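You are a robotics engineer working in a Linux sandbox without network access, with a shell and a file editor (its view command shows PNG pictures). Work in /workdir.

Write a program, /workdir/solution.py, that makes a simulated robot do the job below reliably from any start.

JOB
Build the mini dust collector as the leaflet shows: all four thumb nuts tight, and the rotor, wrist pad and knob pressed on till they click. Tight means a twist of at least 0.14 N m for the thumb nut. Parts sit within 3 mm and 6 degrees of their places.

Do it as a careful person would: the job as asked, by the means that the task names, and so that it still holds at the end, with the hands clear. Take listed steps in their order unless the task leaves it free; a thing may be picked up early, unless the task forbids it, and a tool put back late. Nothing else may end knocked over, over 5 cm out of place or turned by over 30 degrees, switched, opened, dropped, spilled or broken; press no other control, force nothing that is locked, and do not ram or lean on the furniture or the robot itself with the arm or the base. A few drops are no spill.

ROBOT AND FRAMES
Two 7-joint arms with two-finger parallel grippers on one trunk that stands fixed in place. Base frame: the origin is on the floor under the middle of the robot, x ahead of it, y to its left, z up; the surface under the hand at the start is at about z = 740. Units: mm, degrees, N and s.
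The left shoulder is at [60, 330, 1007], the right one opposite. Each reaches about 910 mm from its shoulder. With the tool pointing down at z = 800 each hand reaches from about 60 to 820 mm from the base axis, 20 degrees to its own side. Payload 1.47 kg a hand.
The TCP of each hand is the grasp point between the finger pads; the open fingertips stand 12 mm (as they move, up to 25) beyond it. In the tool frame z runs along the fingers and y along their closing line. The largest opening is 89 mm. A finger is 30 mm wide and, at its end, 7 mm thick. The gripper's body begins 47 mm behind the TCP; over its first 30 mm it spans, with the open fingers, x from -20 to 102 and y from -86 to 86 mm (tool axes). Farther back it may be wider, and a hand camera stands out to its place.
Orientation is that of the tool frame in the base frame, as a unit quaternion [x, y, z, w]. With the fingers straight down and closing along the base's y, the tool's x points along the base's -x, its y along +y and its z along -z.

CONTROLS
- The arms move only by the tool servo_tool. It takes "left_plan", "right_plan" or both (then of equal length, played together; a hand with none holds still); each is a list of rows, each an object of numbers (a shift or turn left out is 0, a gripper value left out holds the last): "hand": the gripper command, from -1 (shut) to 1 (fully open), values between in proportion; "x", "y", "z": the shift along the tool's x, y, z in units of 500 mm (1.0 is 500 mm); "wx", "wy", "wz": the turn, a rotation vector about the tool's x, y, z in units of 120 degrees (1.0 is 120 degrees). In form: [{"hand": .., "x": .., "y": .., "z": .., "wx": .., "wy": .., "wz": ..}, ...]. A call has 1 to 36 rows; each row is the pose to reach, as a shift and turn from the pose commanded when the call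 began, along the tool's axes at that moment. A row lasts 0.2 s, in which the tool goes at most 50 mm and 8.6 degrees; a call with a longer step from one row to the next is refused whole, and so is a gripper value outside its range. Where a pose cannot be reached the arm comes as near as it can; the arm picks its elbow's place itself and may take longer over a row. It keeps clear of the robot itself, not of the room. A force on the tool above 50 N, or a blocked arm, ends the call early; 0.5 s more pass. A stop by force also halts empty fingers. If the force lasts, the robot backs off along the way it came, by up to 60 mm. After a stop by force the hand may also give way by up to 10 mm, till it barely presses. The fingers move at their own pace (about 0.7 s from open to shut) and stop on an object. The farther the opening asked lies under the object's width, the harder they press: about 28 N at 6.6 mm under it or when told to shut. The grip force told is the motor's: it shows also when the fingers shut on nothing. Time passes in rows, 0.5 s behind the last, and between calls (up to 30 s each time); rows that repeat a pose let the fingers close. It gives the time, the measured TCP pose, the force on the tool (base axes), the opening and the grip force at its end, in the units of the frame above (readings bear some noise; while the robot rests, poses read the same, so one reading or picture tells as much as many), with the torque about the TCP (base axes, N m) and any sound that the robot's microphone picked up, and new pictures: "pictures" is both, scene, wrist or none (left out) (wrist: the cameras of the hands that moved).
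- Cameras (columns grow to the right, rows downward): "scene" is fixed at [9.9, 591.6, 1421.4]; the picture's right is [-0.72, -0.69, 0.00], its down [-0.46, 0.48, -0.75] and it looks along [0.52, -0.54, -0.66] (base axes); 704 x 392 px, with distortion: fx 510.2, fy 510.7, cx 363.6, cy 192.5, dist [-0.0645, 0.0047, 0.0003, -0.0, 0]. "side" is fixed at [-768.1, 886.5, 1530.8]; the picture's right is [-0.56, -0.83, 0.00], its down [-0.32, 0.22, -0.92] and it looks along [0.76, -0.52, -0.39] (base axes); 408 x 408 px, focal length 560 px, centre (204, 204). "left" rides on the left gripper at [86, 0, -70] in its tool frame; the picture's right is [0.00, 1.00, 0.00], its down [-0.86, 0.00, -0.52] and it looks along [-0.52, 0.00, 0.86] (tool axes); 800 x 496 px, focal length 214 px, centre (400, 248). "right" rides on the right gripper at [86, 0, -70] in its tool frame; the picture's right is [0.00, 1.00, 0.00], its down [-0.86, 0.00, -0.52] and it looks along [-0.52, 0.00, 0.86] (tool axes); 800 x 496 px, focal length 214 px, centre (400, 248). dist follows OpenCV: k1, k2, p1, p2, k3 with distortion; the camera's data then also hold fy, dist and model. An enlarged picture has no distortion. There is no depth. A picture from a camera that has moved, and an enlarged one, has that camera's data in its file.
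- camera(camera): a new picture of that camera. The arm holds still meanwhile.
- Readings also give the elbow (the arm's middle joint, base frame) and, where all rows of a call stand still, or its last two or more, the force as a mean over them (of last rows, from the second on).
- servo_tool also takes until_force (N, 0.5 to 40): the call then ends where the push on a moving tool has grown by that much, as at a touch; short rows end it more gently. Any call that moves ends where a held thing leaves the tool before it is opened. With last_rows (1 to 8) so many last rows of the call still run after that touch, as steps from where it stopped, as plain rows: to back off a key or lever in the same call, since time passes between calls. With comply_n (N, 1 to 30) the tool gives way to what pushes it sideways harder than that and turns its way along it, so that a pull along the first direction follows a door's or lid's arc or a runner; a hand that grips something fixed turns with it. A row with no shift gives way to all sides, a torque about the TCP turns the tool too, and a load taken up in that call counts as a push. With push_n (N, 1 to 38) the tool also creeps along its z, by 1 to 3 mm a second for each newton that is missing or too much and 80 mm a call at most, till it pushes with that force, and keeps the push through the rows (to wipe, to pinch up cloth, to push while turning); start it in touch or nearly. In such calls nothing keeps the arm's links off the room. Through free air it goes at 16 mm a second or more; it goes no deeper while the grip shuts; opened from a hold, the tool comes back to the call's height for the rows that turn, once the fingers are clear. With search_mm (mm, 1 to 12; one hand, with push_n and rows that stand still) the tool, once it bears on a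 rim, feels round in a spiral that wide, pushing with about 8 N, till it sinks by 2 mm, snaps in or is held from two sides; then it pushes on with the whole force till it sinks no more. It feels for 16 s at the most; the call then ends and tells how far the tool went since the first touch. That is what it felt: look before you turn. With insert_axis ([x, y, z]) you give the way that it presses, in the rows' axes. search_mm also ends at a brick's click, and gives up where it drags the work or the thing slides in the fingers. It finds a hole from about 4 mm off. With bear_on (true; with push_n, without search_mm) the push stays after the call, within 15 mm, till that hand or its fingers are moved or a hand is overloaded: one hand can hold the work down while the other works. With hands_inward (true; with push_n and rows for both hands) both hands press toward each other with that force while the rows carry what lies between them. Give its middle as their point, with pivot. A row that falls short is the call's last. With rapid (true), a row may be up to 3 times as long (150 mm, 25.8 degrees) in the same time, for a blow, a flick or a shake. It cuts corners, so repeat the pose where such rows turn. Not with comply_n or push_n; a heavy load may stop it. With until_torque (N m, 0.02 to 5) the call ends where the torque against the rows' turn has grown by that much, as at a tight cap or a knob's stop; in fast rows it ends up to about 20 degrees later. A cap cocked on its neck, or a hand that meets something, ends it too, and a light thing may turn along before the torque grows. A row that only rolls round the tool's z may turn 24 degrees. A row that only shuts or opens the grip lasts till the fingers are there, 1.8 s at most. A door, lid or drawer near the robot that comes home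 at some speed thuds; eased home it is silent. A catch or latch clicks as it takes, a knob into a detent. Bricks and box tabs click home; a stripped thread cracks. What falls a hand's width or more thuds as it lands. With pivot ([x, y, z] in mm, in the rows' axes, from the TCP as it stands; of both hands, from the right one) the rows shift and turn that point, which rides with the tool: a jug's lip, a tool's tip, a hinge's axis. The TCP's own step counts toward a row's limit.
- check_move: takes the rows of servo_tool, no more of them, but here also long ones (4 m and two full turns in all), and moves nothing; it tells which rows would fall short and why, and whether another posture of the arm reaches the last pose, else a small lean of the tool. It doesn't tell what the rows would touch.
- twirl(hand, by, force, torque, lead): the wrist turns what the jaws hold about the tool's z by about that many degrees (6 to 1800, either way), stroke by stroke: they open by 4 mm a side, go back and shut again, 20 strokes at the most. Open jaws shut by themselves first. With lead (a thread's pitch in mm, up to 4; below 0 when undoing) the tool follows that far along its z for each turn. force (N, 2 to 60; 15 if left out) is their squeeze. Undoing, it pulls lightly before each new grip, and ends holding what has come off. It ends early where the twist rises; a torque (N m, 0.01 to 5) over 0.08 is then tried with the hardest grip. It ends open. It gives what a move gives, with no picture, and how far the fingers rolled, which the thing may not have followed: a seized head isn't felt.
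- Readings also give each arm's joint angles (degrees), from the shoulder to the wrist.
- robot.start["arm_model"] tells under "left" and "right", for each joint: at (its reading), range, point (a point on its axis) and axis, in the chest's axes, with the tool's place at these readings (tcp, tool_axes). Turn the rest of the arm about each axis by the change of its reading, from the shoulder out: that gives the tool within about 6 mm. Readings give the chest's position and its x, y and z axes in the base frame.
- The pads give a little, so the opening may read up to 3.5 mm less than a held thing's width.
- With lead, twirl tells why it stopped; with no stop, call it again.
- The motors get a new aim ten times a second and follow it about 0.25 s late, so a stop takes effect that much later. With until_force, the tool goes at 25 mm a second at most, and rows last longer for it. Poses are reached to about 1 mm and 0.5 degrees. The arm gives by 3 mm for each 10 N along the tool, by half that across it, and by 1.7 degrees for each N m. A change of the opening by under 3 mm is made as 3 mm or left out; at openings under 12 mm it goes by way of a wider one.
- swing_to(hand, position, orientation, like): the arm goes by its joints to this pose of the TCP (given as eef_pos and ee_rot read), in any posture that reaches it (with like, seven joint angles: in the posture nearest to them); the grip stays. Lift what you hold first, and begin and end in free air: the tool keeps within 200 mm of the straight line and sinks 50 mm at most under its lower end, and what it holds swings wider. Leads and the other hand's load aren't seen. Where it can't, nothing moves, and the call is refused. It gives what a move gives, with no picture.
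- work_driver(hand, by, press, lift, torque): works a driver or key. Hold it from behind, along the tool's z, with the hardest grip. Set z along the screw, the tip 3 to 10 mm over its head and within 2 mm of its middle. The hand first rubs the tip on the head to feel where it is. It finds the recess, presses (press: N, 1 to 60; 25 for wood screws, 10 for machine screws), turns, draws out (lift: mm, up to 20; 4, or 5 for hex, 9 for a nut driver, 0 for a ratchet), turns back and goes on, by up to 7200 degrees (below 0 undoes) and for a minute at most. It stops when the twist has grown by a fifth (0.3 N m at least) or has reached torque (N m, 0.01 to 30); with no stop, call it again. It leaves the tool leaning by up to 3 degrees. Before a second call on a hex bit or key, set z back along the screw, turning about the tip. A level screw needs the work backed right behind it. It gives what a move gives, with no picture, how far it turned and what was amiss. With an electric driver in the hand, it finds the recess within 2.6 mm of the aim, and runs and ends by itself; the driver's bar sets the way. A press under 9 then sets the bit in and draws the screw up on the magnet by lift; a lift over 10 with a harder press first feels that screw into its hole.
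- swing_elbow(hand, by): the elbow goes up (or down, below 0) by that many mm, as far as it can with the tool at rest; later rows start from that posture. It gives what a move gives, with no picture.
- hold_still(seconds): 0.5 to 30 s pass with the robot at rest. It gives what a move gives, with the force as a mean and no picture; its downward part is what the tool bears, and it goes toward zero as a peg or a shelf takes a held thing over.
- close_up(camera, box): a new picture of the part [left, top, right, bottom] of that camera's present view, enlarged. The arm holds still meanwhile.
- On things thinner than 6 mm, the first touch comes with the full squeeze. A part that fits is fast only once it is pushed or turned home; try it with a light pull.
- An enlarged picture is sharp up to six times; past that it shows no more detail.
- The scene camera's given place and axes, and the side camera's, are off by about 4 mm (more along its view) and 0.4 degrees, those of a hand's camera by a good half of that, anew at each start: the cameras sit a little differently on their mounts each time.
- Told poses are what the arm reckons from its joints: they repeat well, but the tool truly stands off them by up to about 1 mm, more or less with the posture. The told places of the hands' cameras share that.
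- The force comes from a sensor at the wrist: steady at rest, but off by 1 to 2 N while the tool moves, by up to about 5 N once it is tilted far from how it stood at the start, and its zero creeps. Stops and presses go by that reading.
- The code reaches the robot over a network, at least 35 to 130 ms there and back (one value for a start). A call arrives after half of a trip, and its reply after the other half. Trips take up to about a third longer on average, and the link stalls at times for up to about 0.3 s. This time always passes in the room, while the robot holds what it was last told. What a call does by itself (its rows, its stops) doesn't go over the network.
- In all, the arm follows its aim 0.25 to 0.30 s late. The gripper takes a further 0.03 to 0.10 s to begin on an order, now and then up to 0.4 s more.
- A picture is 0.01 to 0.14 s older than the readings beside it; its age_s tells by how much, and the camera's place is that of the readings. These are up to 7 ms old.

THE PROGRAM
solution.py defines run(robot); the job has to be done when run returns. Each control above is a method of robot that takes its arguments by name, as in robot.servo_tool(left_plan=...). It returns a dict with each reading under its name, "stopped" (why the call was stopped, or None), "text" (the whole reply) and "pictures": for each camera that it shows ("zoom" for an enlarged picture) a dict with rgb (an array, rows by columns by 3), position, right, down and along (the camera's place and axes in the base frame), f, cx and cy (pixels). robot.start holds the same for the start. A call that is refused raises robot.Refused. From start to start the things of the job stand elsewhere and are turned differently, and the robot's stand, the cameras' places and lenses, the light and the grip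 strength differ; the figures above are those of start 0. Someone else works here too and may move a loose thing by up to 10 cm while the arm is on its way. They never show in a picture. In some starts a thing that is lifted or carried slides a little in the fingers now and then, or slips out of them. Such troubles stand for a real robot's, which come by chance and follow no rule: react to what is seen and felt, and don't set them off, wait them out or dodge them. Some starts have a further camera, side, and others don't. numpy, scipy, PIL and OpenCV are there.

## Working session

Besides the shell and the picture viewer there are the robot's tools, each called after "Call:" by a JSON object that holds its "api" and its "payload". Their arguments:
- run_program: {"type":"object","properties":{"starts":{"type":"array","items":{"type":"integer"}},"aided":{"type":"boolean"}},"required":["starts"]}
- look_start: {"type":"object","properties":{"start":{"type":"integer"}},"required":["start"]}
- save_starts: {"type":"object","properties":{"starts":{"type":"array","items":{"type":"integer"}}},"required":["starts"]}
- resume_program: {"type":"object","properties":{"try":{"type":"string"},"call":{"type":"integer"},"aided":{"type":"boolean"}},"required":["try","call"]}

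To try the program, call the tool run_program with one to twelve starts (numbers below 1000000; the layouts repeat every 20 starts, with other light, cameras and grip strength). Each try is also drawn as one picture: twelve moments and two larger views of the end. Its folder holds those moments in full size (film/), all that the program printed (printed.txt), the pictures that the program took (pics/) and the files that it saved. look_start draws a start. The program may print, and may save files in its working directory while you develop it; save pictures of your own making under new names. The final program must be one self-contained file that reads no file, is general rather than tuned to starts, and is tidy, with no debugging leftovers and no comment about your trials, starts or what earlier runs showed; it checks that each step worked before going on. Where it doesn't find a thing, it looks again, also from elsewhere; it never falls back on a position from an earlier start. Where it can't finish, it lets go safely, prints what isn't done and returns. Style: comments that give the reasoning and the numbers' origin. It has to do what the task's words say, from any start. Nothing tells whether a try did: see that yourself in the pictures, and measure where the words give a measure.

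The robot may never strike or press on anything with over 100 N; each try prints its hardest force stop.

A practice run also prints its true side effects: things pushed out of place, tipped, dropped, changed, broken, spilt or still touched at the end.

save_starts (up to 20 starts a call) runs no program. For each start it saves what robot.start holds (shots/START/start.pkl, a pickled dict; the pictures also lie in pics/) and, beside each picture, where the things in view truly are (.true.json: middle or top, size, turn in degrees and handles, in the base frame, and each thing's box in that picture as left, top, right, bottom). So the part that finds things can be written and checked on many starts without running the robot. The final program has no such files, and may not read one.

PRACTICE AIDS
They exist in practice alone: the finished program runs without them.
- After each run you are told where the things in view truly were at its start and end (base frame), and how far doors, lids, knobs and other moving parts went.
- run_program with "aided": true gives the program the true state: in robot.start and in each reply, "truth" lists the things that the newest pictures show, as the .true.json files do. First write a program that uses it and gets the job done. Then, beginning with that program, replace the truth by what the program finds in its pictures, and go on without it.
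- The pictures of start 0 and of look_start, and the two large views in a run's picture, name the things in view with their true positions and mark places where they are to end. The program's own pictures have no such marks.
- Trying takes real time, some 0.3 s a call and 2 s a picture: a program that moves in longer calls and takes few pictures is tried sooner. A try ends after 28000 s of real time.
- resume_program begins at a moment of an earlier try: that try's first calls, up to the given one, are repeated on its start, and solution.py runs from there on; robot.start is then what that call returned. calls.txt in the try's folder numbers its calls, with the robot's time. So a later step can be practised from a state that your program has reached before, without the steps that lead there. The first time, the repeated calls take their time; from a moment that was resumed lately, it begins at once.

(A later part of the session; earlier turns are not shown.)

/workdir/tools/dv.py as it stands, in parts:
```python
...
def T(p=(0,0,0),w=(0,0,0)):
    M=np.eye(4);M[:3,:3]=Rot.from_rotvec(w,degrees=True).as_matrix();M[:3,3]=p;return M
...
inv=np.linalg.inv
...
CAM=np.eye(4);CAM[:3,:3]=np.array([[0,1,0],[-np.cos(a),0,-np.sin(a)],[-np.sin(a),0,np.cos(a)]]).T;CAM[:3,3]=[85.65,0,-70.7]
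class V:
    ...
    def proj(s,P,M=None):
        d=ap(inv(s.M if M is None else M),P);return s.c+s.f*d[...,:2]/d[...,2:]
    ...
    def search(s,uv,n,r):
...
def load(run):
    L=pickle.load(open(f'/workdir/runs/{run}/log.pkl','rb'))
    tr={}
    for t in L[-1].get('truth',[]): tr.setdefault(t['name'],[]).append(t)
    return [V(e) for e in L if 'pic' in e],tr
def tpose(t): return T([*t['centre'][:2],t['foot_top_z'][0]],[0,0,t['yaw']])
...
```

View /workdir/pics/a.png

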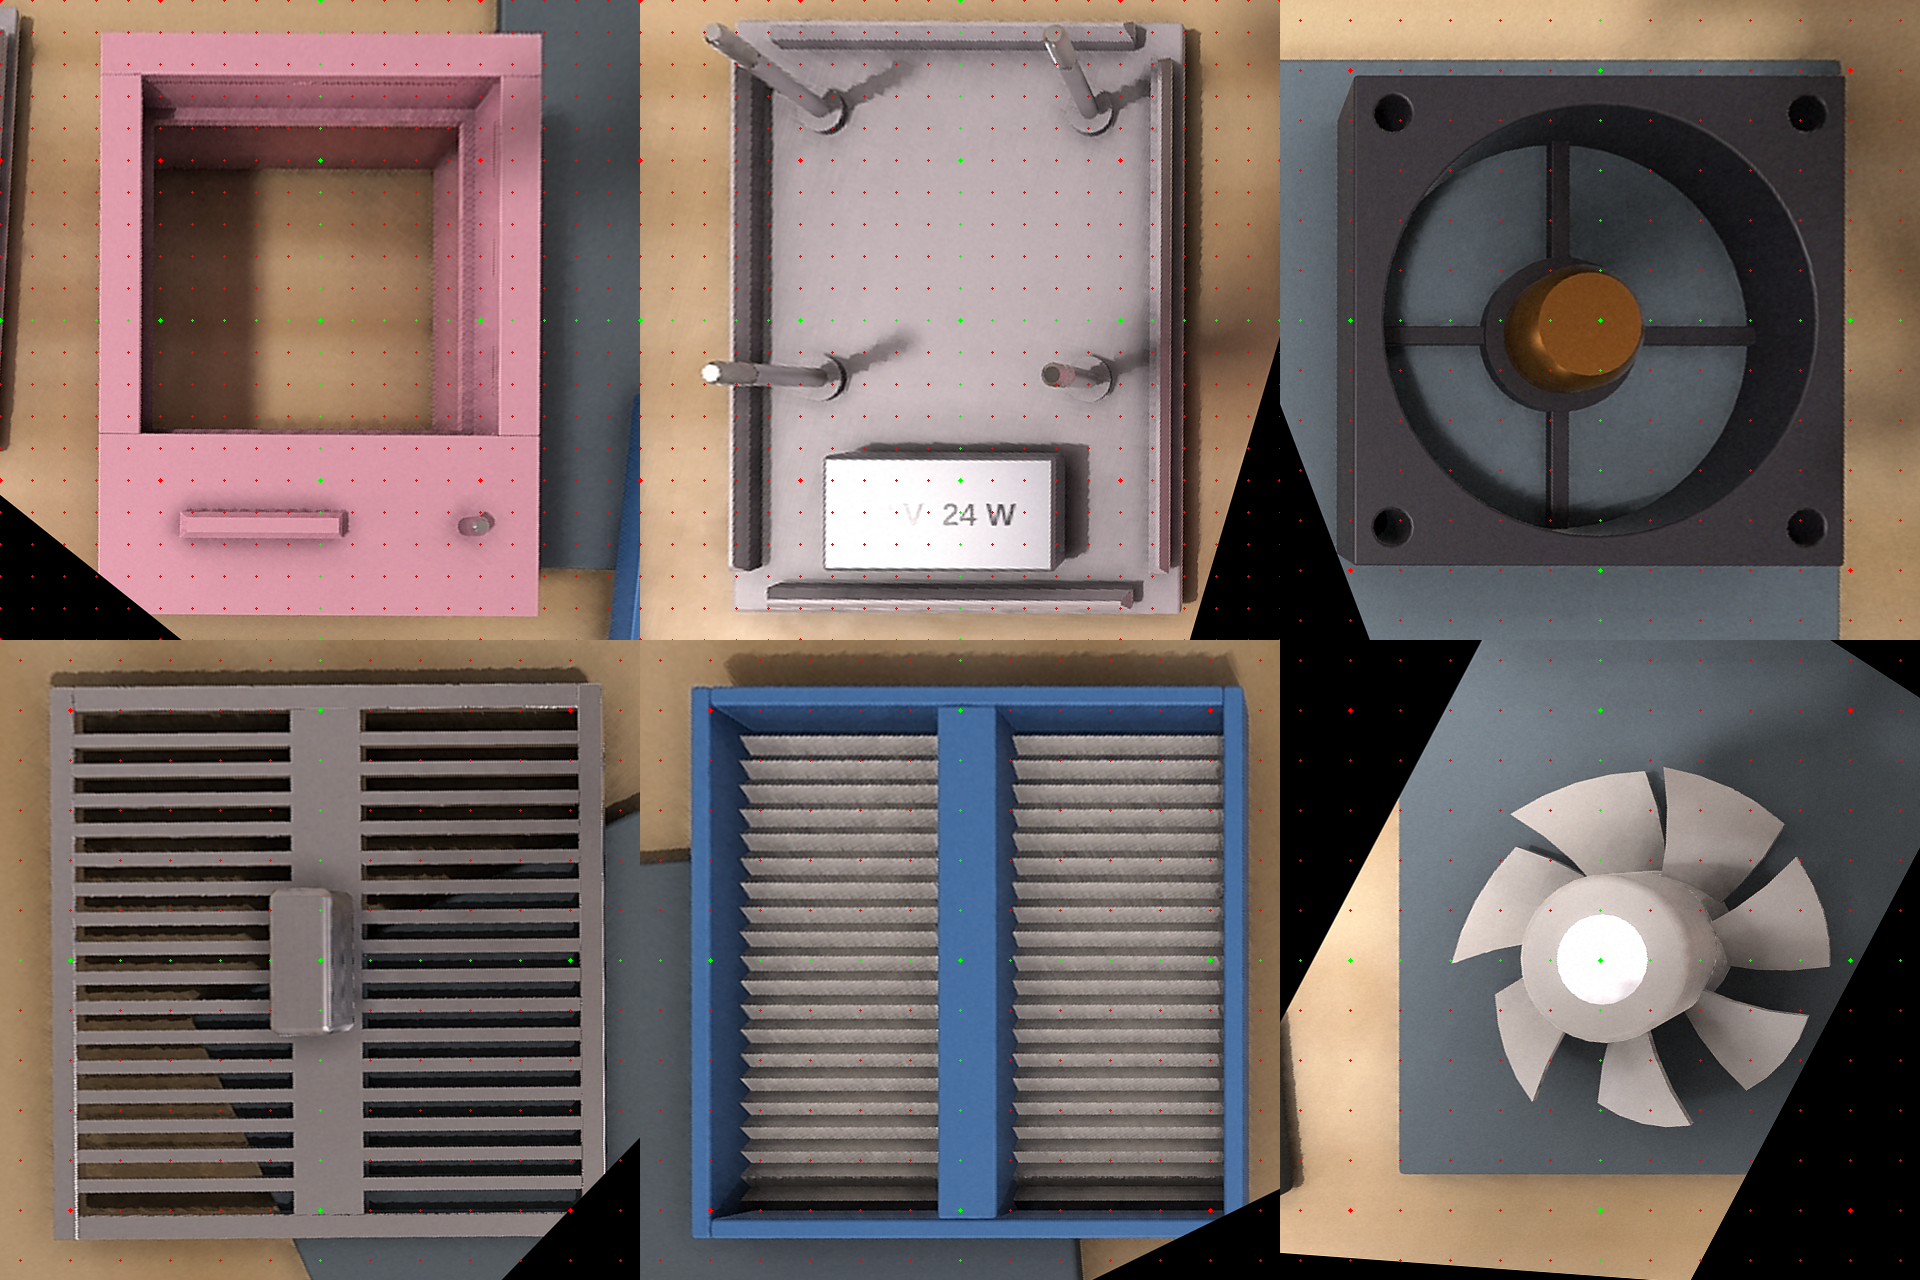

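```bash
cd /workdir; cat > tools/ba.py <<'E'
from dv import *
class Rec(dict):
    def __init__(s): s.used=set(); s.prior={}
    def __call__(s,name,init=0.,sig=5.):
        if name not in s: s[name]=float(init)
        s.prior[name]=(float(init),sig); s.used.add(name); return s[name]
    def pose(s,name,sp,sw):
        sp=np.broadcast_to(sp,3);sw=np.broadcast_to(sw,3)
        return T([s(f'{name}.p{i}',0,sp[i]) if sp[i] else 0 for i in range(3)],[s(f'{name}.w{i}',0,sw[i]) if sw[i] else 0 for i in range(3)])
def line(A,B,n=12):
    A=np.array(A,float);B=np.array(B,float);t=(np.arange(n)+.5)/n
    return np.hstack([A+(B-A)*t[:,None],np.tile((B-A)/np.linalg.norm(B-A),(n,1))])
def rect(x0,x1,y0,y1,z,n=12):
    c=[(x0,y0,z),(x1,y0,z),(x1,y1,z),(x0,y1,z)];return np.vstack([line(c[i-1],c[i],n) for i in range(4)])
def ring(x,y,z,r,n=24,a0=0,a1=2*np.pi):
    a=a0+(np.arange(n)+.5)/n*(a1-a0);return np.column_stack([x+r*np.cos(a),y+r*np.sin(a),a*0+z,-np.sin(a),np.cos(a),a*0])
def post(x,y,z0,z1,r,eye,n=6):
    d=eye[:2]-[x,y];a=np.arctan2(d[1],d[0]);b=np.arccos(min(1,r/np.linalg.norm(d)))
    return np.vstack([line((x+r*np.cos(t),y+r*np.sin(t),z0),(x+r*np.cos(t),y+r*np.sin(t),z1),n) for t in(a-b,a+b)])
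def arc(x,y,z,r,eye,near=True,half=1.1,n=14):
    d=eye[:2]-[x,y];a=np.arctan2(d[1],d[0])+(0 if near else np.pi);return ring(x,y,z,r,n,a-half,a+half)
def solve(P,groups,reaches,verbose=True,frozen=lambda n:False):
    """group: (view, fn) with fn(P)-> (camera pose in the part's frame, edges)"""
    for r in reaches:
        rows=[];names={}
        for v,fn in groups:
            P.used=set();M,E=fn(P);used=sorted(n for n in P.used if not frozen(n))
            uv=v.proj(E[:,:3],M);t=v.proj(E[:,:3]+E[:,3:]*.01,M)-uv;t/=np.linalg.norm(t,axis=1)[:,None];n=t[:,::-1]*[1,-1]
            q,ok=v.search(uv,n,r);res=((q-uv)*n).sum(1);J=[]
            for k in used:
                P[k]+=.01;M2,E2=fn(P);P[k]-=.01;J.append(((v.proj(E2[:,:3],M2)-uv)*n).sum(1)/.01)
            rows.append(([names.setdefault(k,len(names)) for k in used],np.array(J).T[ok],res[ok]));v.last=(uv,q,ok,res)
        N=len(names);d=np.zeros(N)
        for it in range(5):
            H=np.diag([1/P.prior[k][1]**2 for k in names]);g=np.array([(P.prior[k][0]-P[k])/P.prior[k][1]**2 for k in names]);al=[]
            c=max(.4,r*.5/(1+it))
            for ix,J,res in rows:
                e=res-J@d[ix];w=1/(1+(e/c)**2)**2/max(c,.7)**2;al.append(e)
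                H[np.ix_(ix,ix)]+=J.T@(J*w[:,None]);g[ix]+=J.T@(w*res)
            d=np.linalg.solve(H,g)
        for k,i in names.items(): P[k]+=d[i]
        if verbose: print('reach',r,'median |e|',np.median(np.abs(np.concatenate(al))).round(3),N)
def show(vs,out,cols=3,s=1,gamma=.7):
    ims=[]
    for v in vs:
        im=(255*(v.rgb[...,::-1]/255.)**gamma).astype(np.uint8);uv,q,ok,res=v.last
        for a,o,e in zip(uv,ok,res): cv2.circle(im,tuple(int(x) for x in np.round(a*8)),9,(0,255,0) if o and abs(e)<.8 else (0,0,255),-1,cv2.LINE_AA,3)
        ims.append(cv2.resize(im,None,fx=s,fy=s,interpolation=cv2.INTER_AREA))
    while len(ims)%cols: ims.append(ims[0]*0)
    cv2.imwrite(out,np.vstack([np.hstack(ims[i:i+cols]) for i in range(0,len(ims),cols)]))
E
cat > tools/ba1.py <<'E'
from ba import *
P=Rec();G=[]
def cover(P,eye):
    h=P('cover.h',70);w=P('cover.win',57);c=P('cover.wy',21)
    return np.vstack([rect(-70,70,-92.5,92.5,h,25),rect(-w,w,c-w,c+w,h,20)])
def frame(P,eye):
    s=P('frame.s',41.3);a=P('frame.a',49,.1);r=P('frame.r',3.8)
    return np.vstack([rect(-a,a,-a,a,20,20),ring(0,0,20,P('frame.bore',43),50)]+[ring(i*s,j*s,20,r,14) for i in(-1,1) for j in(-1,1)])
S=(1,3,4,7,11,14,15,19)
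for s in S:
    vs,tr=load(f'006_start{s}')
    for i,v in enumerate(vs):
        n=v.e['name']
        if n in('cover','frame'):
            def fn(P,s=s,i=i,v=v,n=n,t=tr['collector cover' if n=='cover' else 'fan frame'][0]):
                M=inv(tpose(t)@P.pose(f'{s}{n}',(.4,.4,0),(0,0,.4)))@v.told@inv(CAM)@P.pose(f'{s}v{i}',.2,.03)@P.pose(f"{s}{v.e['cam']}",3,0)@CAM@P.pose(f"{s}{v.e['cam']}",0,.4)
                return M,globals()[n](P,M[:3,3])
            G.append((v,fn))
if __name__=='__main__':
    solve(P,G,[14,10,6,4,2,2])
    print({k:round(v,2) for k,v in P.items() if k[0].isalpha()})
    for s in S:
        for h in('left','right'): print(s,h,np.array([P[f'{s}{h}.{c}{i}'] for c in'pw' for i in range(3)]))
    print('view noise',[np.std([v for k,v in P.items() if 'v' in k and k[0].isdigit() and 'cover' not in k and k.endswith(e)]).round(3) for e in('p0','p1','p2','w0','w1','w2')])
    pickle.dump(dict(P),open('/workdir/pics/ba1.pkl','wb'))
    show([g[0] for g in G[2:40:6]][:6],'/workdir/pics/a.png',3,.8)
E
cd tools; time python3 ba1.py
```

```text
reach 14 median |e| 0.347 535
reach 10 median |e| 0.273 535
reach 6 median |e| 0.236 535
reach 4 median |e| 0.214 535
reach 2 median |e| 0.193 535
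reach 2 median |e| 0.189 535
{'frame.s': np.float64(41.47), 'frame.a': np.float64(49.01), 'frame.r': np.float64(3.8), 'frame.bore': np.float64(43.37), 'cover.h': np.float64(71.19), 'cover.win': np.float64(57.02), 'cover.wy': np.float64(22.02)}
1 left [ 1.06 -0.67  1.07 -0.03 -0.05  0.27]
1 right [-3.25 -2.76  1.67 -0.08 -0.11  0.21]
3 left [ 0.77 -0.82  1.95 -0.07 -0.22 -0.12]
3 right [-0.35 -0.71  1.37 -0.09  0.01  0.11]
4 left [ 0.63  1.33 -0.05 -0.14 -0.13 -0.12]
4 right [-0.19  0.72 -2.6   0.06  0.08 -0.13]
7 left [-0.76 -0.77  0.74 -0.34 -0.15 -0.26]
7 right [-2.51 -0.29 -1.22  0.2  -0.04  0.19]
11 left [ 2.33  0.38 -1.38 -0.25 -0.26 -0.01]
11 right [-3.02 -1.08  5.06  0.08  0.21 -0.21]
14 left [ 1.51 -0.82 -2.87 -0.22 -0.19 -0.15]
14 right [ 0.33  0.85  1.27  0.04  0.   -0.03]
15 left [-1.94  0.03  6.48 -0.37  0.23 -0.12]
15 right [-1.48  0.49  0.34  0.03  0.11  0.06]
19 left [-1.49 -0.94  1.52  0.13 -0.01 -0.04]
19 right [ 2.78 -1.66 -5.71 -0.03  0.06  0.27]
view noise [np.float64(0.092), np.float64(0.099), np.float64(0.126), np.float64(0.005), np.float64(0.006), np.float64(0.005)]
real	0m3.719s
user	0m3.439s
sys	0m0.456s
```

```bash
cd /workdir/tools; cat > ba2.py <<'E'
from ba1 import *
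P.update(pickle.load(open('/workdir/pics/ba1.pkl','rb')))
vs,_=load('006_start4');M=P.pose('4left',3,0)@CAM@P.pose('4left',0,.4)
def bp(v,uv,ax,val):
    v.M=M;r=v.ray(uv);return M[:3,3]+r*((val-M[ax,3])/r[:,ax])[:,None]
for i,g,ls in[(0,0,[('outer',[(429,28),(433,85)],0,15),('tip',[(404,23),(426,23)],0,14),('ribend',[(437,88),(465,89)],0,6),('rib',[(469,97),(482,195)],0,8),('link',[(535,271),(640,350)],0,8),('knuckle',[(680,363),(790,386)],0,6),('body',[(250,431),(540,431)],2,-47)]),
 (1,45,[('tip',[(527,25),(547,26)],0,14),('outer',[(555,35),(575,86)],0,15),('rib',[(602,103),(637,195)],0,8),('padb',[(514,42),(503,122)],1,21.7),('padf',[(505,160),(532,290)],1,21.7),('link',[(716,276),(795,330)],0,8)]),
 (2,88.8,[('tip',[(666,65),(688,66)],0,14),('outer',[(703,75),(738,132)],0,15),('padb',[(646,84),(623,166)],1,43.6),('padf',[(628,205),(690,365)],1,43.6),('rib',[(756,150),(795,212)],0,8)])]:
    for n,uv,ax,val in ls: print(g,n,*(bp(vs[i],uv,ax,val)-[0,g/2,0]))
E
python3 ba2.py
```

```text
0 outer [15.    6.7  21.34] [15.    6.77  5.78]
0 tip [14.    1.96 24.19] [14.    6.25 24.21]
0 ribend [ 6.    8.18 14.63] [ 6.   13.42 14.39]
0 rib [ 8.   13.66 10.21] [  8.    13.66 -10.58]
0 link [  8.    19.43 -22.56] [  8.    30.22 -32.47]
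0 knuckle [  6.    35.32 -32.96] [  6.    47.32 -35.41]
0 body [ 24.05 -11.64 -47.  ] [ 24.26  13.41 -47.  ]
45 tip [14.    3.32 23.65] [14.    7.14 23.35]
45 outer [15.    7.68 19.3 ] [15.    8.1   5.63]
45 rib [ 8.   14.73  8.8 ] [  8.    14.6  -10.49]
45 padb [16.67 -0.8  15.16] [-4.28 -0.8  15.96]
45 padf [-8.8  -0.8  10.38] [ -6.29  -0.8  -16.84]
45 link [  8.    20.95 -23.18] [  8.    27.67 -30.09]
88.8 tip [14.    4.09 12.12] [14.    7.89 11.86]
88.8 outer [15.    8.84  8.42] [15.    8.79 -4.43]
88.8 padb [13.42 -0.8   7.86] [-7.36 -0.8   7.8 ]
88.8 padf [-11.45  -0.8    2.29] [-10.36  -0.8  -25.52]
88.8 rib [ 8.   15.   -1.77] [  8.    14.98 -13.36]
```

```bash
cd /workdir/tools; cat > ba2.py <<'E'
from ba1 import *
P.update(pickle.load(open('/workdir/pics/ba1.pkl','rb')))
def fingers(P,g,dy=0):
    y=g/2+P(f'f.dy{g}',{0:-.5,45:.7,88.8:1.6}[g],1)+dy;z=P(f'f.z{g}',{0:24.2,45:23.4,88.8:12}[g],2)
    o=7.2;rb=P('f.rib',14,1);rx=P('f.ribx',8,2);pf=P('f.pf',0.2,1);pz=P('f.pz',-.5,1);px=P('f.px',-14,1);ox=P('f.ox',15,.3);tx=P('f.tx',14,.5)
    E=[line((ox,y+o,z-5),(ox,y+o,z-16),10),line((tx,y+2.9,z),(tx,y+5.6,z),5),line((rx,y+rb,z-15),(rx,y+rb,z-(25 if g>50 else 33)),10)]
    if g: E+=[line((10,y+pf,z+pz),(-10,y+pf,z+pz),12),line((px,y+pf,z-6),(px,y+pf,z-36),16)]
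    if g<50:
        lx=P('f.lx',8,2);E+=[line((lx,y+20.5,z+P('f.l0',-47.2,1)),(lx,y+26.5,z+P('f.l1',-52.9,1)),12)]
    E=np.vstack(E);bx=P('f.bx',24.15);bz=P('f.bz',-47,2)
    return np.vstack([E,E*[1,-1,1,1,-1,1],line((bx,-14,bz),(bx,14,bz),30)])
F=[];F2=[]
for s in S:
    vs,tr=load(f'006_start{s}')
    for i,v in enumerate(vs):
        n=v.e['name']
        if n.startswith('fing') and n!='fingw':
            def fn(P,s=s,v=v,g=eval(n[4:])):
                k=f"{s}{v.e['cam']}"
                return P.pose(k,3,0)@CAM@P.pose(k,0,.4),fingers(P,g,P(k+'dy',0,.3) if g==0 else 0)
            F.append((v,fn))
if __name__=='__main__':
    old=dict(P)
    solve(P,F,[10,6],frozen=lambda n:n[0]=='f')
    solve(P,F,[4,3,2,2])
    solve(P,F+G,[6,4,2,2,2])
    print({k:round(float(v),2) for k,v in P.items() if k[0].isalpha()})
    print('view noise',[np.std([v for k,v in P.items() if 'v' in k and k[0].isdigit() and 'cover' not in k and k.endswith(e)]).round(3) for e in('p0','p1','p2','w0','w1','w2')])
    both=dict(P);pickle.dump(both,open('/workdir/pics/ba2.pkl','wb'))
    solve(P,F,[2,2],frozen=lambda n:n[0]=='f')
    for s in S:
        for h in('left','right'):
            g=lambda P:np.array([P[f'{s}{h}.{c}{i}'] for c in'pw' for i in range(3)]);print(s,h,g(both),'motion',g(old)-g(both),'fingers',g(P)-g(both),round(P[f'{s}{h}dy'],2))
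    show([g[0] for g in F[:6]],'/workdir/pics/a.png',3,.8)
E
time python3 ba2.py
```

```text
reach 10 median |e| 0.919 112
reach 6 median |e| 0.698 112
reach 4 median |e| 0.261 130
reach 3 median |e| 0.215 130
reach 2 median |e| 0.179 130
reach 2 median |e| 0.178 130
reach 6 median |e| 0.276 569
reach 4 median |e| 0.235 569
reach 2 median |e| 0.207 569
reach 2 median |e| 0.201 569
reach 2 median |e| 0.2 569
{'frame.s': 41.22, 'frame.a': 48.73, 'frame.r': 3.78, 'frame.bore': 43.13, 'cover.h': 70.71, 'cover.win': 57.02, 'cover.wy': 22.03, 'f.dy0': -0.99, 'f.z0': 24.62, 'f.rib': 14.3, 'f.ribx': 6.97, 'f.pf': 0.09, 'f.pz': -0.52, 'f.px': -15.59, 'f.ox': 15.15, 'f.tx': 13.81, 'f.lx': 7.35, 'f.l0': -46.47, 'f.l1': -52.45, 'f.bx': 24.43, 'f.bz': -46.66, 'f.dy45': 0.27, 'f.z45': 23.74, 'f.dy88.8': 0.53, 'f.z88.8': 12.31}
view noise [np.float64(0.103), np.float64(0.11), np.float64(0.149), np.float64(0.005), np.float64(0.006), np.float64(0.005)]
reach 2 median |e| 0.18 112
reach 2 median |e| 0.172 112
1 left [ 0.54 -0.4  -0.28  0.18 -0.39  0.46] motion [ 0.52 -0.28  1.35 -0.21  0.34 -0.19] fingers [ 0.36 -0.18  0.06 -0.2   0.05 -0.07] 0.45
1 right [-3.12 -3.34  2.28 -0.13  0.06 -0.02] motion [-0.13  0.58 -0.62  0.05 -0.17  0.24] fingers [ 0.06 -0.01  0.03 -0.05  0.   -0.01] -0.11
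3 left [ 0.01 -1.27  2.05  0.1  -0.13  0.19] motion [ 0.76  0.45 -0.1  -0.17 -0.09 -0.31] fingers [ 0.03 -0.02  0.01 -0.02  0.01 -0.  ] -0.06
3 right [-0.11 -1.03  1.69 -0.12  0.1   0.01] motion [-0.24  0.32 -0.32  0.03 -0.09  0.1 ] fingers [ 0.05 -0.    0.01 -0.02 -0.   -0.01] -0.1
4 left [-0.    0.54  0.59 -0.09  0.09 -0.16] motion [ 0.63  0.79 -0.64 -0.05 -0.22  0.04] fingers [-0.01 -0.05  0.01 -0.01  0.03 -0.  ] -0.03
4 right [-0.06  0.72 -1.71 -0.    0.06  0.01] motion [-0.14  0.01 -0.89  0.06  0.02 -0.13] fingers [-0.37 -0.22 -0.1   0.2   0.11 -0.05] -0.13
7 left [-2.78 -0.94  0.3   0.94 -0.04  0.02] motion [ 2.02  0.17  0.44 -1.27 -0.1  -0.28] fingers [-0.08  0.11 -0.02  0.04 -0.05  0.05] -0.04
7 right [-1.56  0.26 -0.45 -0.01 -0.21  0.5 ] motion [-0.94 -0.54 -0.77  0.21  0.17 -0.31] fingers [-0.04 -0.07 -0.03  0.04  0.04 -0.  ] -0.08
11 left [ 1.77 -0.17 -0.36 -0.22 -0.13 -0.14] motion [ 0.56  0.54 -1.02 -0.03 -0.13  0.13] fingers [-0.42 -0.19 -0.18  0.27  0.1  -0.03] -0.11
11 right [-2.48 -0.8   5.88 -0.05  0.09 -0.08] motion [-0.54 -0.28 -0.83  0.13  0.12 -0.13] fingers [-0.03  0.05 -0.04  0.03 -0.02  0.  ] -0.09
14 left [ 0.86 -1.29 -1.93 -0.17 -0.09 -0.18] motion [ 0.65  0.48 -0.94 -0.05 -0.09  0.03] fingers [-0.14  0.04 -0.07  0.1  -0.01  0.01] -0.09
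14 right [ 0.61  0.99  1.74 -0.02 -0.05  0.09] motion [-0.28 -0.14 -0.48  0.06  0.06 -0.12] fingers [ 0.1  -0.02  0.05 -0.07  0.01  0.  ] -0.1
15 left [-3.57  1.1   6.33  0.12 -0.04 -0.15] motion [ 1.63 -1.06  0.15 -0.49  0.27  0.03] fingers [-0.01 -0.03 -0.16 -0.01  0.03 -0.08] 0.4
15 right [-1.11  0.84  1.04 -0.09 -0.02  0.24] motion [-0.37 -0.35 -0.7   0.11  0.13 -0.18] fingers [ 0.05  0.02  0.03 -0.04 -0.01  0.  ] -0.08
19 left [-4.33 -0.34  2.23  0.66 -0.17  0.45] motion [ 2.84 -0.59 -0.71 -0.52  0.16 -0.49] fingers [ 0.75 -0.36  0.32 -0.44  0.2   0.01] 0.1
19 right [ 3.29 -1.5  -4.78 -0.18 -0.    0.33] motion [-0.51 -0.15 -0.93  0.15  0.06 -0.06] fingers [ 0.04  0.03  0.02 -0.03 -0.01  0.  ] -0.06
real	0m5.199s
user	0m4.749s
sys	0m0.659s
```

View /workdir/pics/a.png

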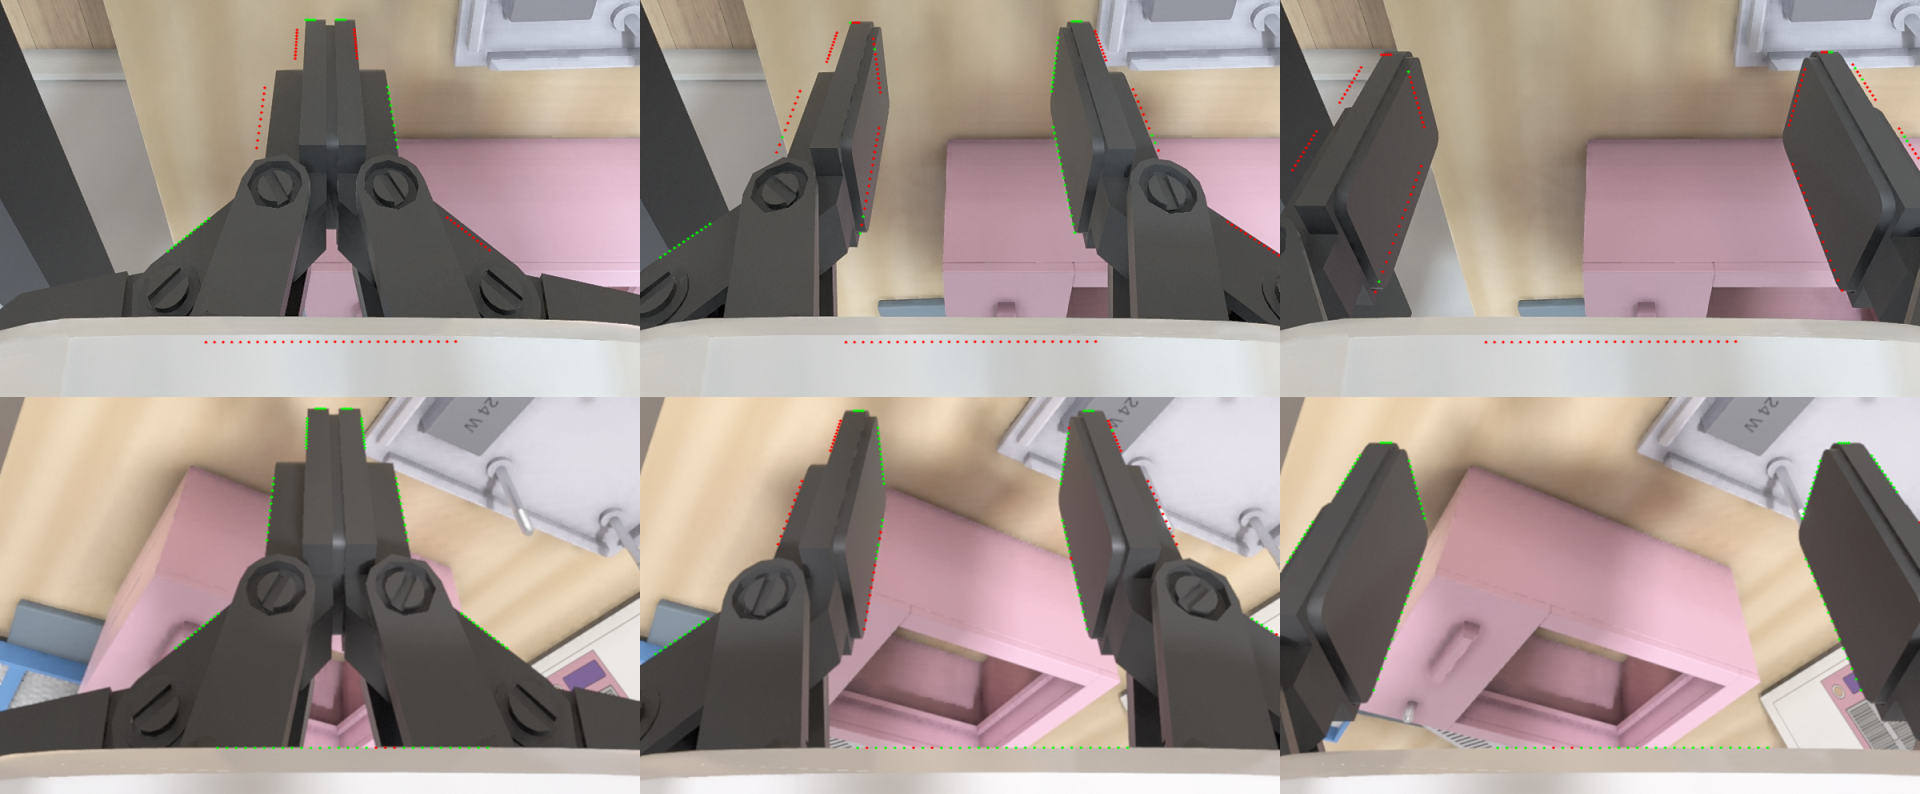

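```bash
cd /workdir/tools; cat > ba3.py <<'E'
from ba2 import *
P.clear();P.update({k:v for k,v in pickle.load(open('/workdir/pics/ba2.pkl','rb')).items() if k.startswith('f.')})
g=np.arange(-11,11.1,.75);D=np.stack(np.meshgrid(g,g[5:-5],g),-1).reshape(-1,3)
for j in range(0,len(F),3):
    sc=0
    for v,fn in F[j:j+3]:
        M,E=fn(P);im=np.log(cv2.GaussianBlur(v.rgb.mean(2).astype('f'),(0,0),2)+10)
        uv=v.proj(E[:,:3],M);t=v.proj(E[:,:3]+E[:,3:]*.01,M)-uv;t/=np.linalg.norm(t,axis=1)[:,None];n=t[:,::-1]*[1,-1]
        uv=v.proj(E[None,:,:3]-D[:,None],M)
        a,b=[cv2.remap(im,(uv+s*n).astype('f'),None,1,borderMode=1) for s in(-2,2)]
        sc=sc+np.minimum(abs(a-b),.8).sum(1)
    k=f"{S[j//6]}{v.e['cam']}"
    for i in range(3): P[f'{k}.p{i}']=D[sc.argmax(),i]
solve(P,F,[6,4],frozen=lambda n:n[0]=='f')
solve(P,F,[3,2,2])
print({k:round(float(v),2) for k,v in P.items() if k[0].isalpha()})
solve(P,G,[10,6,4],frozen=lambda n:'left' in n or 'right' in n)
solve(P,F+G,[4,2,2,2])
print({k:round(float(v),2) for k,v in P.items() if k[0].isalpha()})
print('view noise',[np.std([v for k,v in P.items() if 'v' in k and k[0].isdigit() and 'cover' not in k and k.endswith(e)]).round(3) for e in('p0','p1','p2','w0','w1','w2')])
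both=dict(P);pickle.dump(both,open('/workdir/pics/ba3.pkl','wb'))
solve(P,G,[2,2,2],frozen=lambda n:n[0].isalpha());old=dict(P);P.update(both)
solve(P,F,[2,2],frozen=lambda n:n[0]=='f')
for s in S:
    for h in('left','right'):
        g=lambda P:np.array([P[f'{s}{h}.{c}{i}'] for c in'pw' for i in range(3)]);print(s,h,g(both),'motion',g(old)-g(both),'fingers',g(P)-g(both),round(P[f'{s}{h}dy'],2))
E
time python3 ba3.py
```

```text
reach 6 median |e| 0.201 112
reach 4 median |e| 0.181 112
reach 3 median |e| 0.175 130
reach 2 median |e| 0.166 130
reach 2 median |e| 0.165 130
{'f.dy0': -1.07, 'f.z0': 24.38, 'f.rib': 14.29, 'f.ribx': 7.0, 'f.pf': 0.16, 'f.pz': -0.31, 'f.px': -15.7, 'f.ox': 15.19, 'f.tx': 13.88, 'f.lx': 7.15, 'f.l0': -46.23, 'f.l1': -52.22, 'f.bx': 24.03, 'f.bz': -46.7, 'f.dy45': 0.19, 'f.z45': 23.55, 'f.dy88.8': 0.42, 'f.z88.8': 12.08}
reach 10 median |e| 0.305 439
reach 6 median |e| 0.263 439
reach 4 median |e| 0.247 439
reach 4 median |e| 0.21 569
reach 2 median |e| 0.199 569
reach 2 median |e| 0.193 569
reach 2 median |e| 0.193 569
{'f.dy0': -1.08, 'f.z0': 23.97, 'f.rib': 14.28, 'f.ribx': 7.14, 'f.pf': 0.17, 'f.pz': -0.17, 'f.px': -15.56, 'f.ox': 15.29, 'f.tx': 14.1, 'f.lx': 7.47, 'f.l0': -46.15, 'f.l1': -52.13, 'f.bx': 24.27, 'f.bz': -46.83, 'f.dy45': 0.14, 'f.z45': 23.14, 'f.dy88.8': 0.38, 'f.z88.8': 11.71, 'frame.s': 41.22, 'frame.a': 48.74, 'frame.r': 3.75, 'frame.bore': 43.11, 'cover.h': 70.74, 'cover.win': 57.02, 'cover.wy': 22.02}
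view noise [np.float64(0.12), np.float64(0.134), np.float64(0.198), np.float64(0.006), np.float64(0.007), np.float64(0.005)]
reach 2 median |e| 0.189 528
reach 2 median |e| 0.186 528
reach 2 median |e| 0.186 528
reach 2 median |e| 0.152 112
reach 2 median |e| 0.149 112
1 left [ 3.97 -1.43 -3.8  -0.24 -0.55  0.01] motion [-0.14  0.5   0.09  0.04 -0.11 -0.01] fingers [ 0.19 -0.08  0.07 -0.11  0.04 -0.01] 0.03
1 right [-3.22 -3.36  2.05 -0.09  0.07 -0.03] motion [-0.02  0.58  0.06  0.01 -0.18  0.24] fingers [ 0.15 -0.08  0.05 -0.09  0.05 -0.01] -0.03
3 left [-0.2  -1.25  1.79  0.19 -0.14  0.2 ] motion [ 0.51  0.1   0.82 -0.23 -0.   -0.27] fingers [ 0.06 -0.01  0.03 -0.04  0.01  0.  ] 0.01
3 right [-0.25 -1.01  1.46 -0.07  0.09  0.02] motion [-0.11  0.31  0.36 -0.02 -0.08  0.09] fingers [ 0.04 -0.   -0.   -0.01 -0.   -0.01] -0.03
4 left [-0.32  0.58  0.34  0.03  0.07 -0.14] motion [ 0.46  0.48  0.24 -0.13 -0.15  0.05] fingers [-0.16 -0.05 -0.04  0.08  0.02 -0.01] 0.02
4 right [ 0.16  0.35 -2.01 -0.02  0.21 -0.17] motion [-0.35  0.38 -0.14  0.08 -0.13  0.04] fingers [-0.1  -0.26  0.01  0.03  0.14 -0.02] -0.0
7 left [-1.   -0.83  2.37 -0.5  -0.13 -0.09] motion [-0.21  0.06 -0.76  0.16 -0.02 -0.16] fingers [-0.29  0.08 -0.12  0.19 -0.04  0.04] 0.03
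7 right [-1.62  0.24 -0.3  -0.05 -0.2   0.5 ] motion [-0.87 -0.5  -0.47  0.25  0.15 -0.31] fingers [ 0.2  -0.05  0.08 -0.13  0.04  0.02] -0.0
11 left [ 1.63 -0.06 -0.65 -0.13 -0.18 -0.11] motion [ 0.11  0.4   0.   -0.06 -0.08  0.1 ] fingers [-0.41 -0.28 -0.13  0.23  0.14 -0.06] -0.04
11 right [-2.64 -0.78  5.68 -0.    0.08 -0.07] motion [-0.39 -0.31 -0.18  0.09  0.13 -0.13] fingers [-0.01  0.04 -0.02  0.01 -0.02  0.  ] -0.02
14 left [ 0.67 -1.28 -2.18 -0.09 -0.1  -0.18] motion [ 0.3   0.63  0.15 -0.11 -0.13  0.  ] fingers [-0.15  0.02 -0.07  0.1  -0.01  0.01] -0.02
14 right [ 0.64  0.97  2.47 -0.07 -0.05  0.07] motion [-0.32 -0.11 -0.77  0.11  0.05 -0.1 ] fingers [-0.23  0.15 -0.08  0.13 -0.08  0.01] -0.02
15 left [ 2.31  2.29 -0.3  -0.08  0.28 -0.02] motion [ 0.31  0.33  0.71 -0.16 -0.04 -0.12] fingers [ 0.2   0.05  0.04 -0.09 -0.02 -0.  ] 0.01
15 right [-1.27  0.82  0.8  -0.03 -0.02  0.23] motion [-0.19 -0.33 -0.01  0.05  0.12 -0.17] fingers [ 0.04  0.02  0.02 -0.03 -0.01  0.  ] -0.01
19 left [ 5.17 -2.55 -3.64 -0.15 -0.06 -0.06] motion [-0.06  0.55  0.03 -0.02 -0.1  -0.02] fingers [-0.1   0.03 -0.08  0.08 -0.02 -0.01] -0.01
19 right [ 3.12 -1.5  -5.02 -0.12  0.    0.33] motion [-0.34 -0.14 -0.24  0.09  0.05 -0.06] fingers [ 0.02  0.02  0.01 -0.01 -0.01  0.  ] 0.01
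real	0m11.007s
user	0m10.456s
sys	0m1.241s
```

```bash
cd /workdir/tools; cat > ba4.py <<'E'
from ba2 import *
P.clear();P.update(pickle.load(open('/workdir/pics/ba3.pkl','rb')))
solve(P,F,[2,2,2],frozen=lambda n:n[0]=='f',verbose=False)
np.set_printoptions(precision=1)
for j in range(0,30):
    v=F[j][0];uv,q,ok,res=v.last;g=eval(v.e['name'][4:])
    ns=[10,5,10]+([12,16] if g else [])+([12] if g<50 else []);ns=ns*2+[30];o=np.cumsum([0]+ns)
    print(S[j//6],v.e['cam'][0],g,v.e['read'][v.e['cam']+'_finger_gap'],np.array([np.median(res[a:b]) for a,b in zip(o,o[1:])]))
E
python3 ba4.py
```

```text
1 l 0 0.0 [-0.1 -0.2  0.   0.1 -0.   0.1  0.  -0.   0.1]
1 l 45 44.4 [-0.8  0.  -0.5 -1.  -1.  -0.   0.9  0.1  0.8  0.7  1.  -0.1 -0. ]
1 l 88.8 88.8 [ 0.3  2.   0.6 -0.4 -0.1 -0.1 -0.4 -0.3  0.1  0.2 -0. ]
1 r 0 0.0 [ 0.1  0.1 -0.  -0.   0.2 -0.  -0.1 -0.1  0.4]
1 r 45 44.8 [-0.6  0.2 -0.9 -0.1 -0.3 -0.6  1.  -0.1  0.8  0.8  0.8  0.5 -0.1]
1 r 88.8 88.8 [ 0.1 -0.1 -0.1  0.9  0.7  0.   0.2 -0.   0.1 -0.2 -0.1]
3 l 0 0.0 [ 0.   0.   0.  -0.1 -0.1 -0.2 -0.   0.   0. ]
3 l 45 45.2 [ 0.1 -0.2  0.3  0.  -0.1 -0.1 -0.1  0.  -0.  -0.2 -0.   0.  -0. ]
3 l 88.8 88.7 [ 0.3 -0.   0.1 -0.3 -0.1 -0.   0.   0.4 -0.   0.1 -0. ]
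3 r 0 0.0 [ 0.1  0.1 -0.  -0.1 -0.  -0.1 -0.1  0.1  0.2]
3 r 45 45.2 [ 0.4 -0.   0.3  0.7  0.6  0.1 -0.5 -0.  -0.6 -0.7 -0.6 -0.2 -0.1]
3 r 88.8 88.7 [-0.5 -0.1 -0.6  0.  -0.1  0.   0.1 -0.   0.1  0.1 -0.1]
4 l 0 0.0 [-0.  -0.1  0.   0.  -0.1  0.1  0.   0.   0.2]
4 l 45 45.2 [ 0.   0.   0.2 -0.  -0.  -0.  -0.  -0.1  0.  -0.1  0.  -0.2 -0.1]
4 l 88.8 88.4 [-1.1  0.6 -1.1 -2.  -1.4  1.4 -0.6  1.5  1.8  1.6 -0.1]
4 r 0 0.0 [ 0.1  0.   0.1 -0.1 -0.   0.1  0.1  0.   0. ]
4 r 45 45.6 [ 1.5  0.3  1.6  1.8  2.   1.1 -0.7  0.3 -0.7 -0.3  0.  -0.  -0. ]
4 r 88.8 88.8 [-0.1  1.4 -0.  -0.5  0.1  1.8 -0.1  2.1 -0.5 -1.7 -0. ]
7 l 0 0.0 [-0.1 -0.2  0.   0.   0.1  0.2  0.  -0.   0. ]
7 l 45 45.2 [ 0.9 -0.4  1.3  0.8  0.5  0.7 -1.   0.3 -1.3 -1.1 -0.9 -1.1 -0. ]
7 l 88.8 88.7 [ 0.   0.1 -0.1 -0.7 -0.6 -0.2 -0.6 -0.1  0.2  0.1 -0.1]
7 r 0 0.0 [-0.1 -0.1  0.   0.1  0.1  0.1 -0.  -0.   0.4]
7 r 45 45.5 [ 1.6 -0.1  1.5  1.9  1.9  1.5 -1.4  0.3 -2.  -1.6 -1.7 -1.4 -0.1]
7 r 88.8 88.4 [-0.1  0.7 -0.2 -0.2  0.2 -0.  -0.6 -0.3  0.5  0.2 -0.1]
11 l 0 0.0 [ 0.  -0.   0.1 -0.1  0.1  0.1  0.1 -0.1  0.2]
11 l 45 44.8 [-1.2  0.1 -1.1 -1.  -0.9 -1.   1.4 -0.1  1.6  0.7  1.   0.2 -0. ]
11 l 88.8 88.8 [ 0.  -0.  -0.1 -0.1  0.2  0.1  0.1 -0.1 -0.3 -0.1 -0. ]
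11 r 0 0.0 [-0.   0.1 -0.1  0.1 -0.1 -0.   0.   0.  -2. ]
11 r 45 45.1 [-0.2  0.1 -0.4  0.1  0.1 -0.   0.  -0.1  0.   0.   0.1  0.  -2. ]
11 r 88.8 88.8 [-0.3 -0.1 -0.6  0.1  0.1 -0.1  0.1 -0.   0.  -0.1 -2. ]
```

```bash
cd /workdir/tools; cat > ba4.py <<'E'
from ba1 import *
P.clear();P.update({k:v for k,v in pickle.load(open('/workdir/pics/ba3.pkl','rb')).items()})
def fingers(P,g,y):
    z=P('f.zc',-30.1,2)+np.sqrt(55**2-(y-P('f.h0',8.7,1))**2)
    o=P('f.o',7.4,1);rb=P('f.rib',14,1);rx=P('f.ribx',8,2);pf=P('f.pf',0.2,1);pz=P('f.pz',-.5,1);px=P('f.px',-15,1);ox=P('f.ox',15,1);tx=P('f.tx',14,1)
    E=[line((ox,y+o,z-5),(ox,y+o,z-16),10),line((tx,y+2.9,z),(tx,y+5.6,z),5),line((rx,y+rb,z-15),(rx,y+rb,z-(25 if g>50 else 33)),10)]
    if g: E+=[line((10,y+pf,z+pz),(-10,y+pf,z+pz),12),line((px,y+pf,z-6),(px,y+pf,z-36),16)]
    if g<50:
        lx=P('f.lx',8,2);E+=[line((lx,y+20.5,z+P('f.l0',-47.2,1)),(lx,y+26.5,z+P('f.l1',-52.9,1)),12)]
    E=np.vstack(E);bx=P('f.bx',24.15);bz=P('f.bz',-47,2)
    return np.vstack([E,E*[1,-1,1,1,-1,1],line((bx,-14,bz),(bx,14,bz),30)])
P['f.rib']+=.15;P['f.pf']+=.15
F=[]
for s in S:
    vs,tr=load(f'006_start{s}')
    for i,v in enumerate(vs):
        n=v.e['name']
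        if n.startswith('fing') and n!='fingw':
            def fn(P,s=s,v=v,g=eval(n[4:])):
                k=f"{s}{v.e['cam']}";y=v.e['read'][v.e['cam']+'_finger_gap']/2+(P('f.shut',-1.2,1) if g==0 else 0)+P(f'{k}dy{g}',0,.15 if g>50 else .04)
                return P.pose(k,3,0)@CAM@P.pose(k,0,.25),fingers(P,g,y)
            F.append((v,fn))
if __name__=='__main__':
  solve(P,F,[8,6,4,3,2,2],verbose=False)
  print({k:round(float(v),2) for k,v in P.items() if k[0].isalpha()})
  solve(P,F+G,[4,2,2,2])
  print({k:round(float(v),2) for k,v in P.items() if k[0].isalpha()})
  print('view noise',[np.std([v for k,v in P.items() if 'v' in k and k[0].isdigit() and 'cover' not in k and k.endswith(e)]).round(3) for e in('p0','p1','p2','w0','w1','w2')])
  both=dict(P);pickle.dump(both,open('/workdir/pics/ba4.pkl','wb'))
  solve(P,G,[2,2,2],frozen=lambda n:n[0].isalpha());old=dict(P);P.update(both)
  solve(P,F,[2,2],frozen=lambda n:n[0]=='f')
  for s in S:
    for h in('left','right'):
        g=lambda P:np.array([P[f'{s}{h}.{c}{i}'] for c in'pw' for i in range(3)])
        m=lambda x:T(x[:3])@CAM@T(w=x[3:])
        D=m(g(old))@inv(m(g(P)))
        print(s,h,g(both),'fingers',g(P)-g(both),'at tip',ap(D,[0,0,20])-[0,0,20],'at 100',ap(D,[0,0,100])-[0,0,100])
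E
time python3 ba4.py
```

```text
{'f.dy0': -1.08, 'f.z0': 23.97, 'f.rib': 13.95, 'f.ribx': 7.47, 'f.pf': 0.03, 'f.pz': -0.12, 'f.px': -15.04, 'f.ox': 15.51, 'f.tx': 14.38, 'f.lx': 7.78, 'f.l0': -46.02, 'f.l1': -52.02, 'f.bx': 23.99, 'f.bz': -46.72, 'f.dy45': 0.14, 'f.z45': 23.14, 'f.dy88.8': 0.38, 'f.z88.8': 11.71, 'frame.s': 41.22, 'frame.a': 48.74, 'frame.r': 3.75, 'frame.bore': 43.11, 'cover.h': 70.74, 'cover.win': 57.02, 'cover.wy': 22.02, 'f.shut': -0.92, 'f.zc': -30.97, 'f.h0': 8.91, 'f.o': 6.96}
reach 4 median |e| 0.17 599
reach 2 median |e| 0.16 599
reach 2 median |e| 0.156 599
reach 2 median |e| 0.155 599
{'f.dy0': -1.08, 'f.z0': 23.97, 'f.rib': 13.93, 'f.ribx': 8.09, 'f.pf': 0.03, 'f.pz': -0.16, 'f.px': -14.44, 'f.ox': 16.11, 'f.tx': 14.92, 'f.lx': 8.37, 'f.l0': -46.01, 'f.l1': -52.0, 'f.bx': 24.67, 'f.bz': -47.08, 'f.dy45': 0.14, 'f.z45': 23.14, 'f.dy88.8': 0.38, 'f.z88.8': 11.71, 'frame.s': 41.24, 'frame.a': 48.77, 'frame.r': 3.75, 'frame.bore': 43.14, 'cover.h': 70.82, 'cover.win': 57.02, 'cover.wy': 22.02, 'f.shut': -0.91, 'f.zc': -31.36, 'f.h0': 8.94, 'f.o': 6.95}
view noise [np.float64(0.129), np.float64(0.136), np.float64(0.206), np.float64(0.007), np.float64(0.006), np.float64(0.005)]
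reach 2 median |e| 0.189 528
reach 2 median |e| 0.185 528
reach 2 median |e| 0.185 528
reach 2 median |e| 0.096 144
reach 2 median |e| 0.094 144
1 left [ 3.48 -1.46 -3.88 -0.08 -0.52  0.02] fingers [-0.23 -0.05 -0.06  0.12  0.02 -0.01] at tip [ 0.12  0.15 -0.16] at 100 [-0.15 -0.   -0.16]
1 right [-3.2  -3.24  1.94 -0.09  0.03 -0.01] fingers [ 0.19  0.01  0.06 -0.12 -0.01 -0.01] at tip [-0.06  0.1   0.21] at 100 [0.13 0.11 0.21]
3 left [-0.35 -1.24  1.67  0.25 -0.14  0.2 ] fingers [ 0.28 -0.02  0.08 -0.15  0.01 -0.  ] at tip [-0.02  0.08  0.56] at 100 [-0.03 -0.03  0.56]
3 right [-0.27 -0.99  1.35 -0.06  0.09  0.02] fingers [ 0.11  0.    0.02 -0.05 -0.   -0.  ] at tip [-0.16  0.09  0.41] at 100 [-0.12  0.07  0.41]
4 left [-0.35  0.61  0.24  0.04  0.06 -0.12] fingers [-0.08 -0.03 -0.02  0.04  0.01 -0.01] at tip [0.28 0.27 0.11] at 100 [0.03 0.06 0.11]
4 right [ 0.08  0.69 -2.07 -0.01  0.06 -0.01] fingers [ 0.08  0.    0.02 -0.05 -0.   -0.  ] at tip [-0.17  0.14 -0.  ] at 100 [-0.    0.08 -0.  ]
7 left [-1.07 -0.81  2.25 -0.47 -0.13 -0.09] fingers [-0.82 -0.03 -0.24  0.46  0.02 -0.01] at tip [ 0.2   0.07 -0.97] at 100 [-0.26 -0.09 -0.97]
7 right [-1.9   0.28 -0.37  0.03 -0.22  0.53] fingers [ 0.03 -0.04  0.01 -0.02  0.02 -0.01] at tip [-0.31 -0.02 -0.21] at 100 [-0.04 -0.09 -0.21]
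11 left [ 1.68 -0.3  -0.74 -0.15 -0.06 -0.17] fingers [-0.26 -0.04 -0.08  0.14  0.02 -0.01] at tip [ 0.07  0.13 -0.19] at 100 [-0.19 -0.   -0.2 ]
11 right [-2.62 -0.77  5.51 -0.    0.08 -0.07] fingers [ 0.1   0.04 -0.02 -0.04 -0.02  0.  ] at tip [-0.31  0.02  0.11] at 100 [-0.13  0.09  0.11]
14 left [ 0.8  -1.26 -2.27 -0.13 -0.1  -0.16] fingers [-0.16 -0.01 -0.03  0.08  0.   -0.01] at tip [ 0.14  0.32 -0.03] at 100 [-0.06  0.16 -0.03]
14 right [ 0.72  1.01  2.37 -0.1  -0.09  0.08] fingers [-0.18  0.08 -0.03  0.08 -0.04  0.  ] at tip [-0.12  0.1  -0.61] at 100 [-0.03  0.17 -0.61]
15 left [ 2.08  2.37 -0.4  -0.01  0.24  0.03] fingers [-0.15  0.04 -0.04  0.08 -0.02 -0.  ] at tip [0.24 0.35 0.29] at 100 [-0.19  0.26  0.28]
15 right [-1.38  0.83  0.71  0.   -0.02  0.24] fingers [ 0.04  0.02  0.01 -0.02 -0.01  0.  ] at tip [-0.09  0.02  0.05] at 100 [-0.02  0.06  0.05]
19 left [ 5.1  -2.54 -3.73 -0.13 -0.06 -0.07] fingers [-0.11  0.04 -0.05  0.06 -0.02 -0.  ] at tip [-0.17  0.28 -0.08] at 100 [-0.22  0.19 -0.08]
19 right [ 3.06 -1.45 -5.08 -0.11 -0.01  0.34] fingers [ 0.03  0.01  0.01 -0.02 -0.01 -0.  ] at tip [-0.13 -0.01 -0.11] at 100 [ 0.01  0.02 -0.11]
real	0m6.065s
user	0m5.532s
sys	0m0.704s
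```

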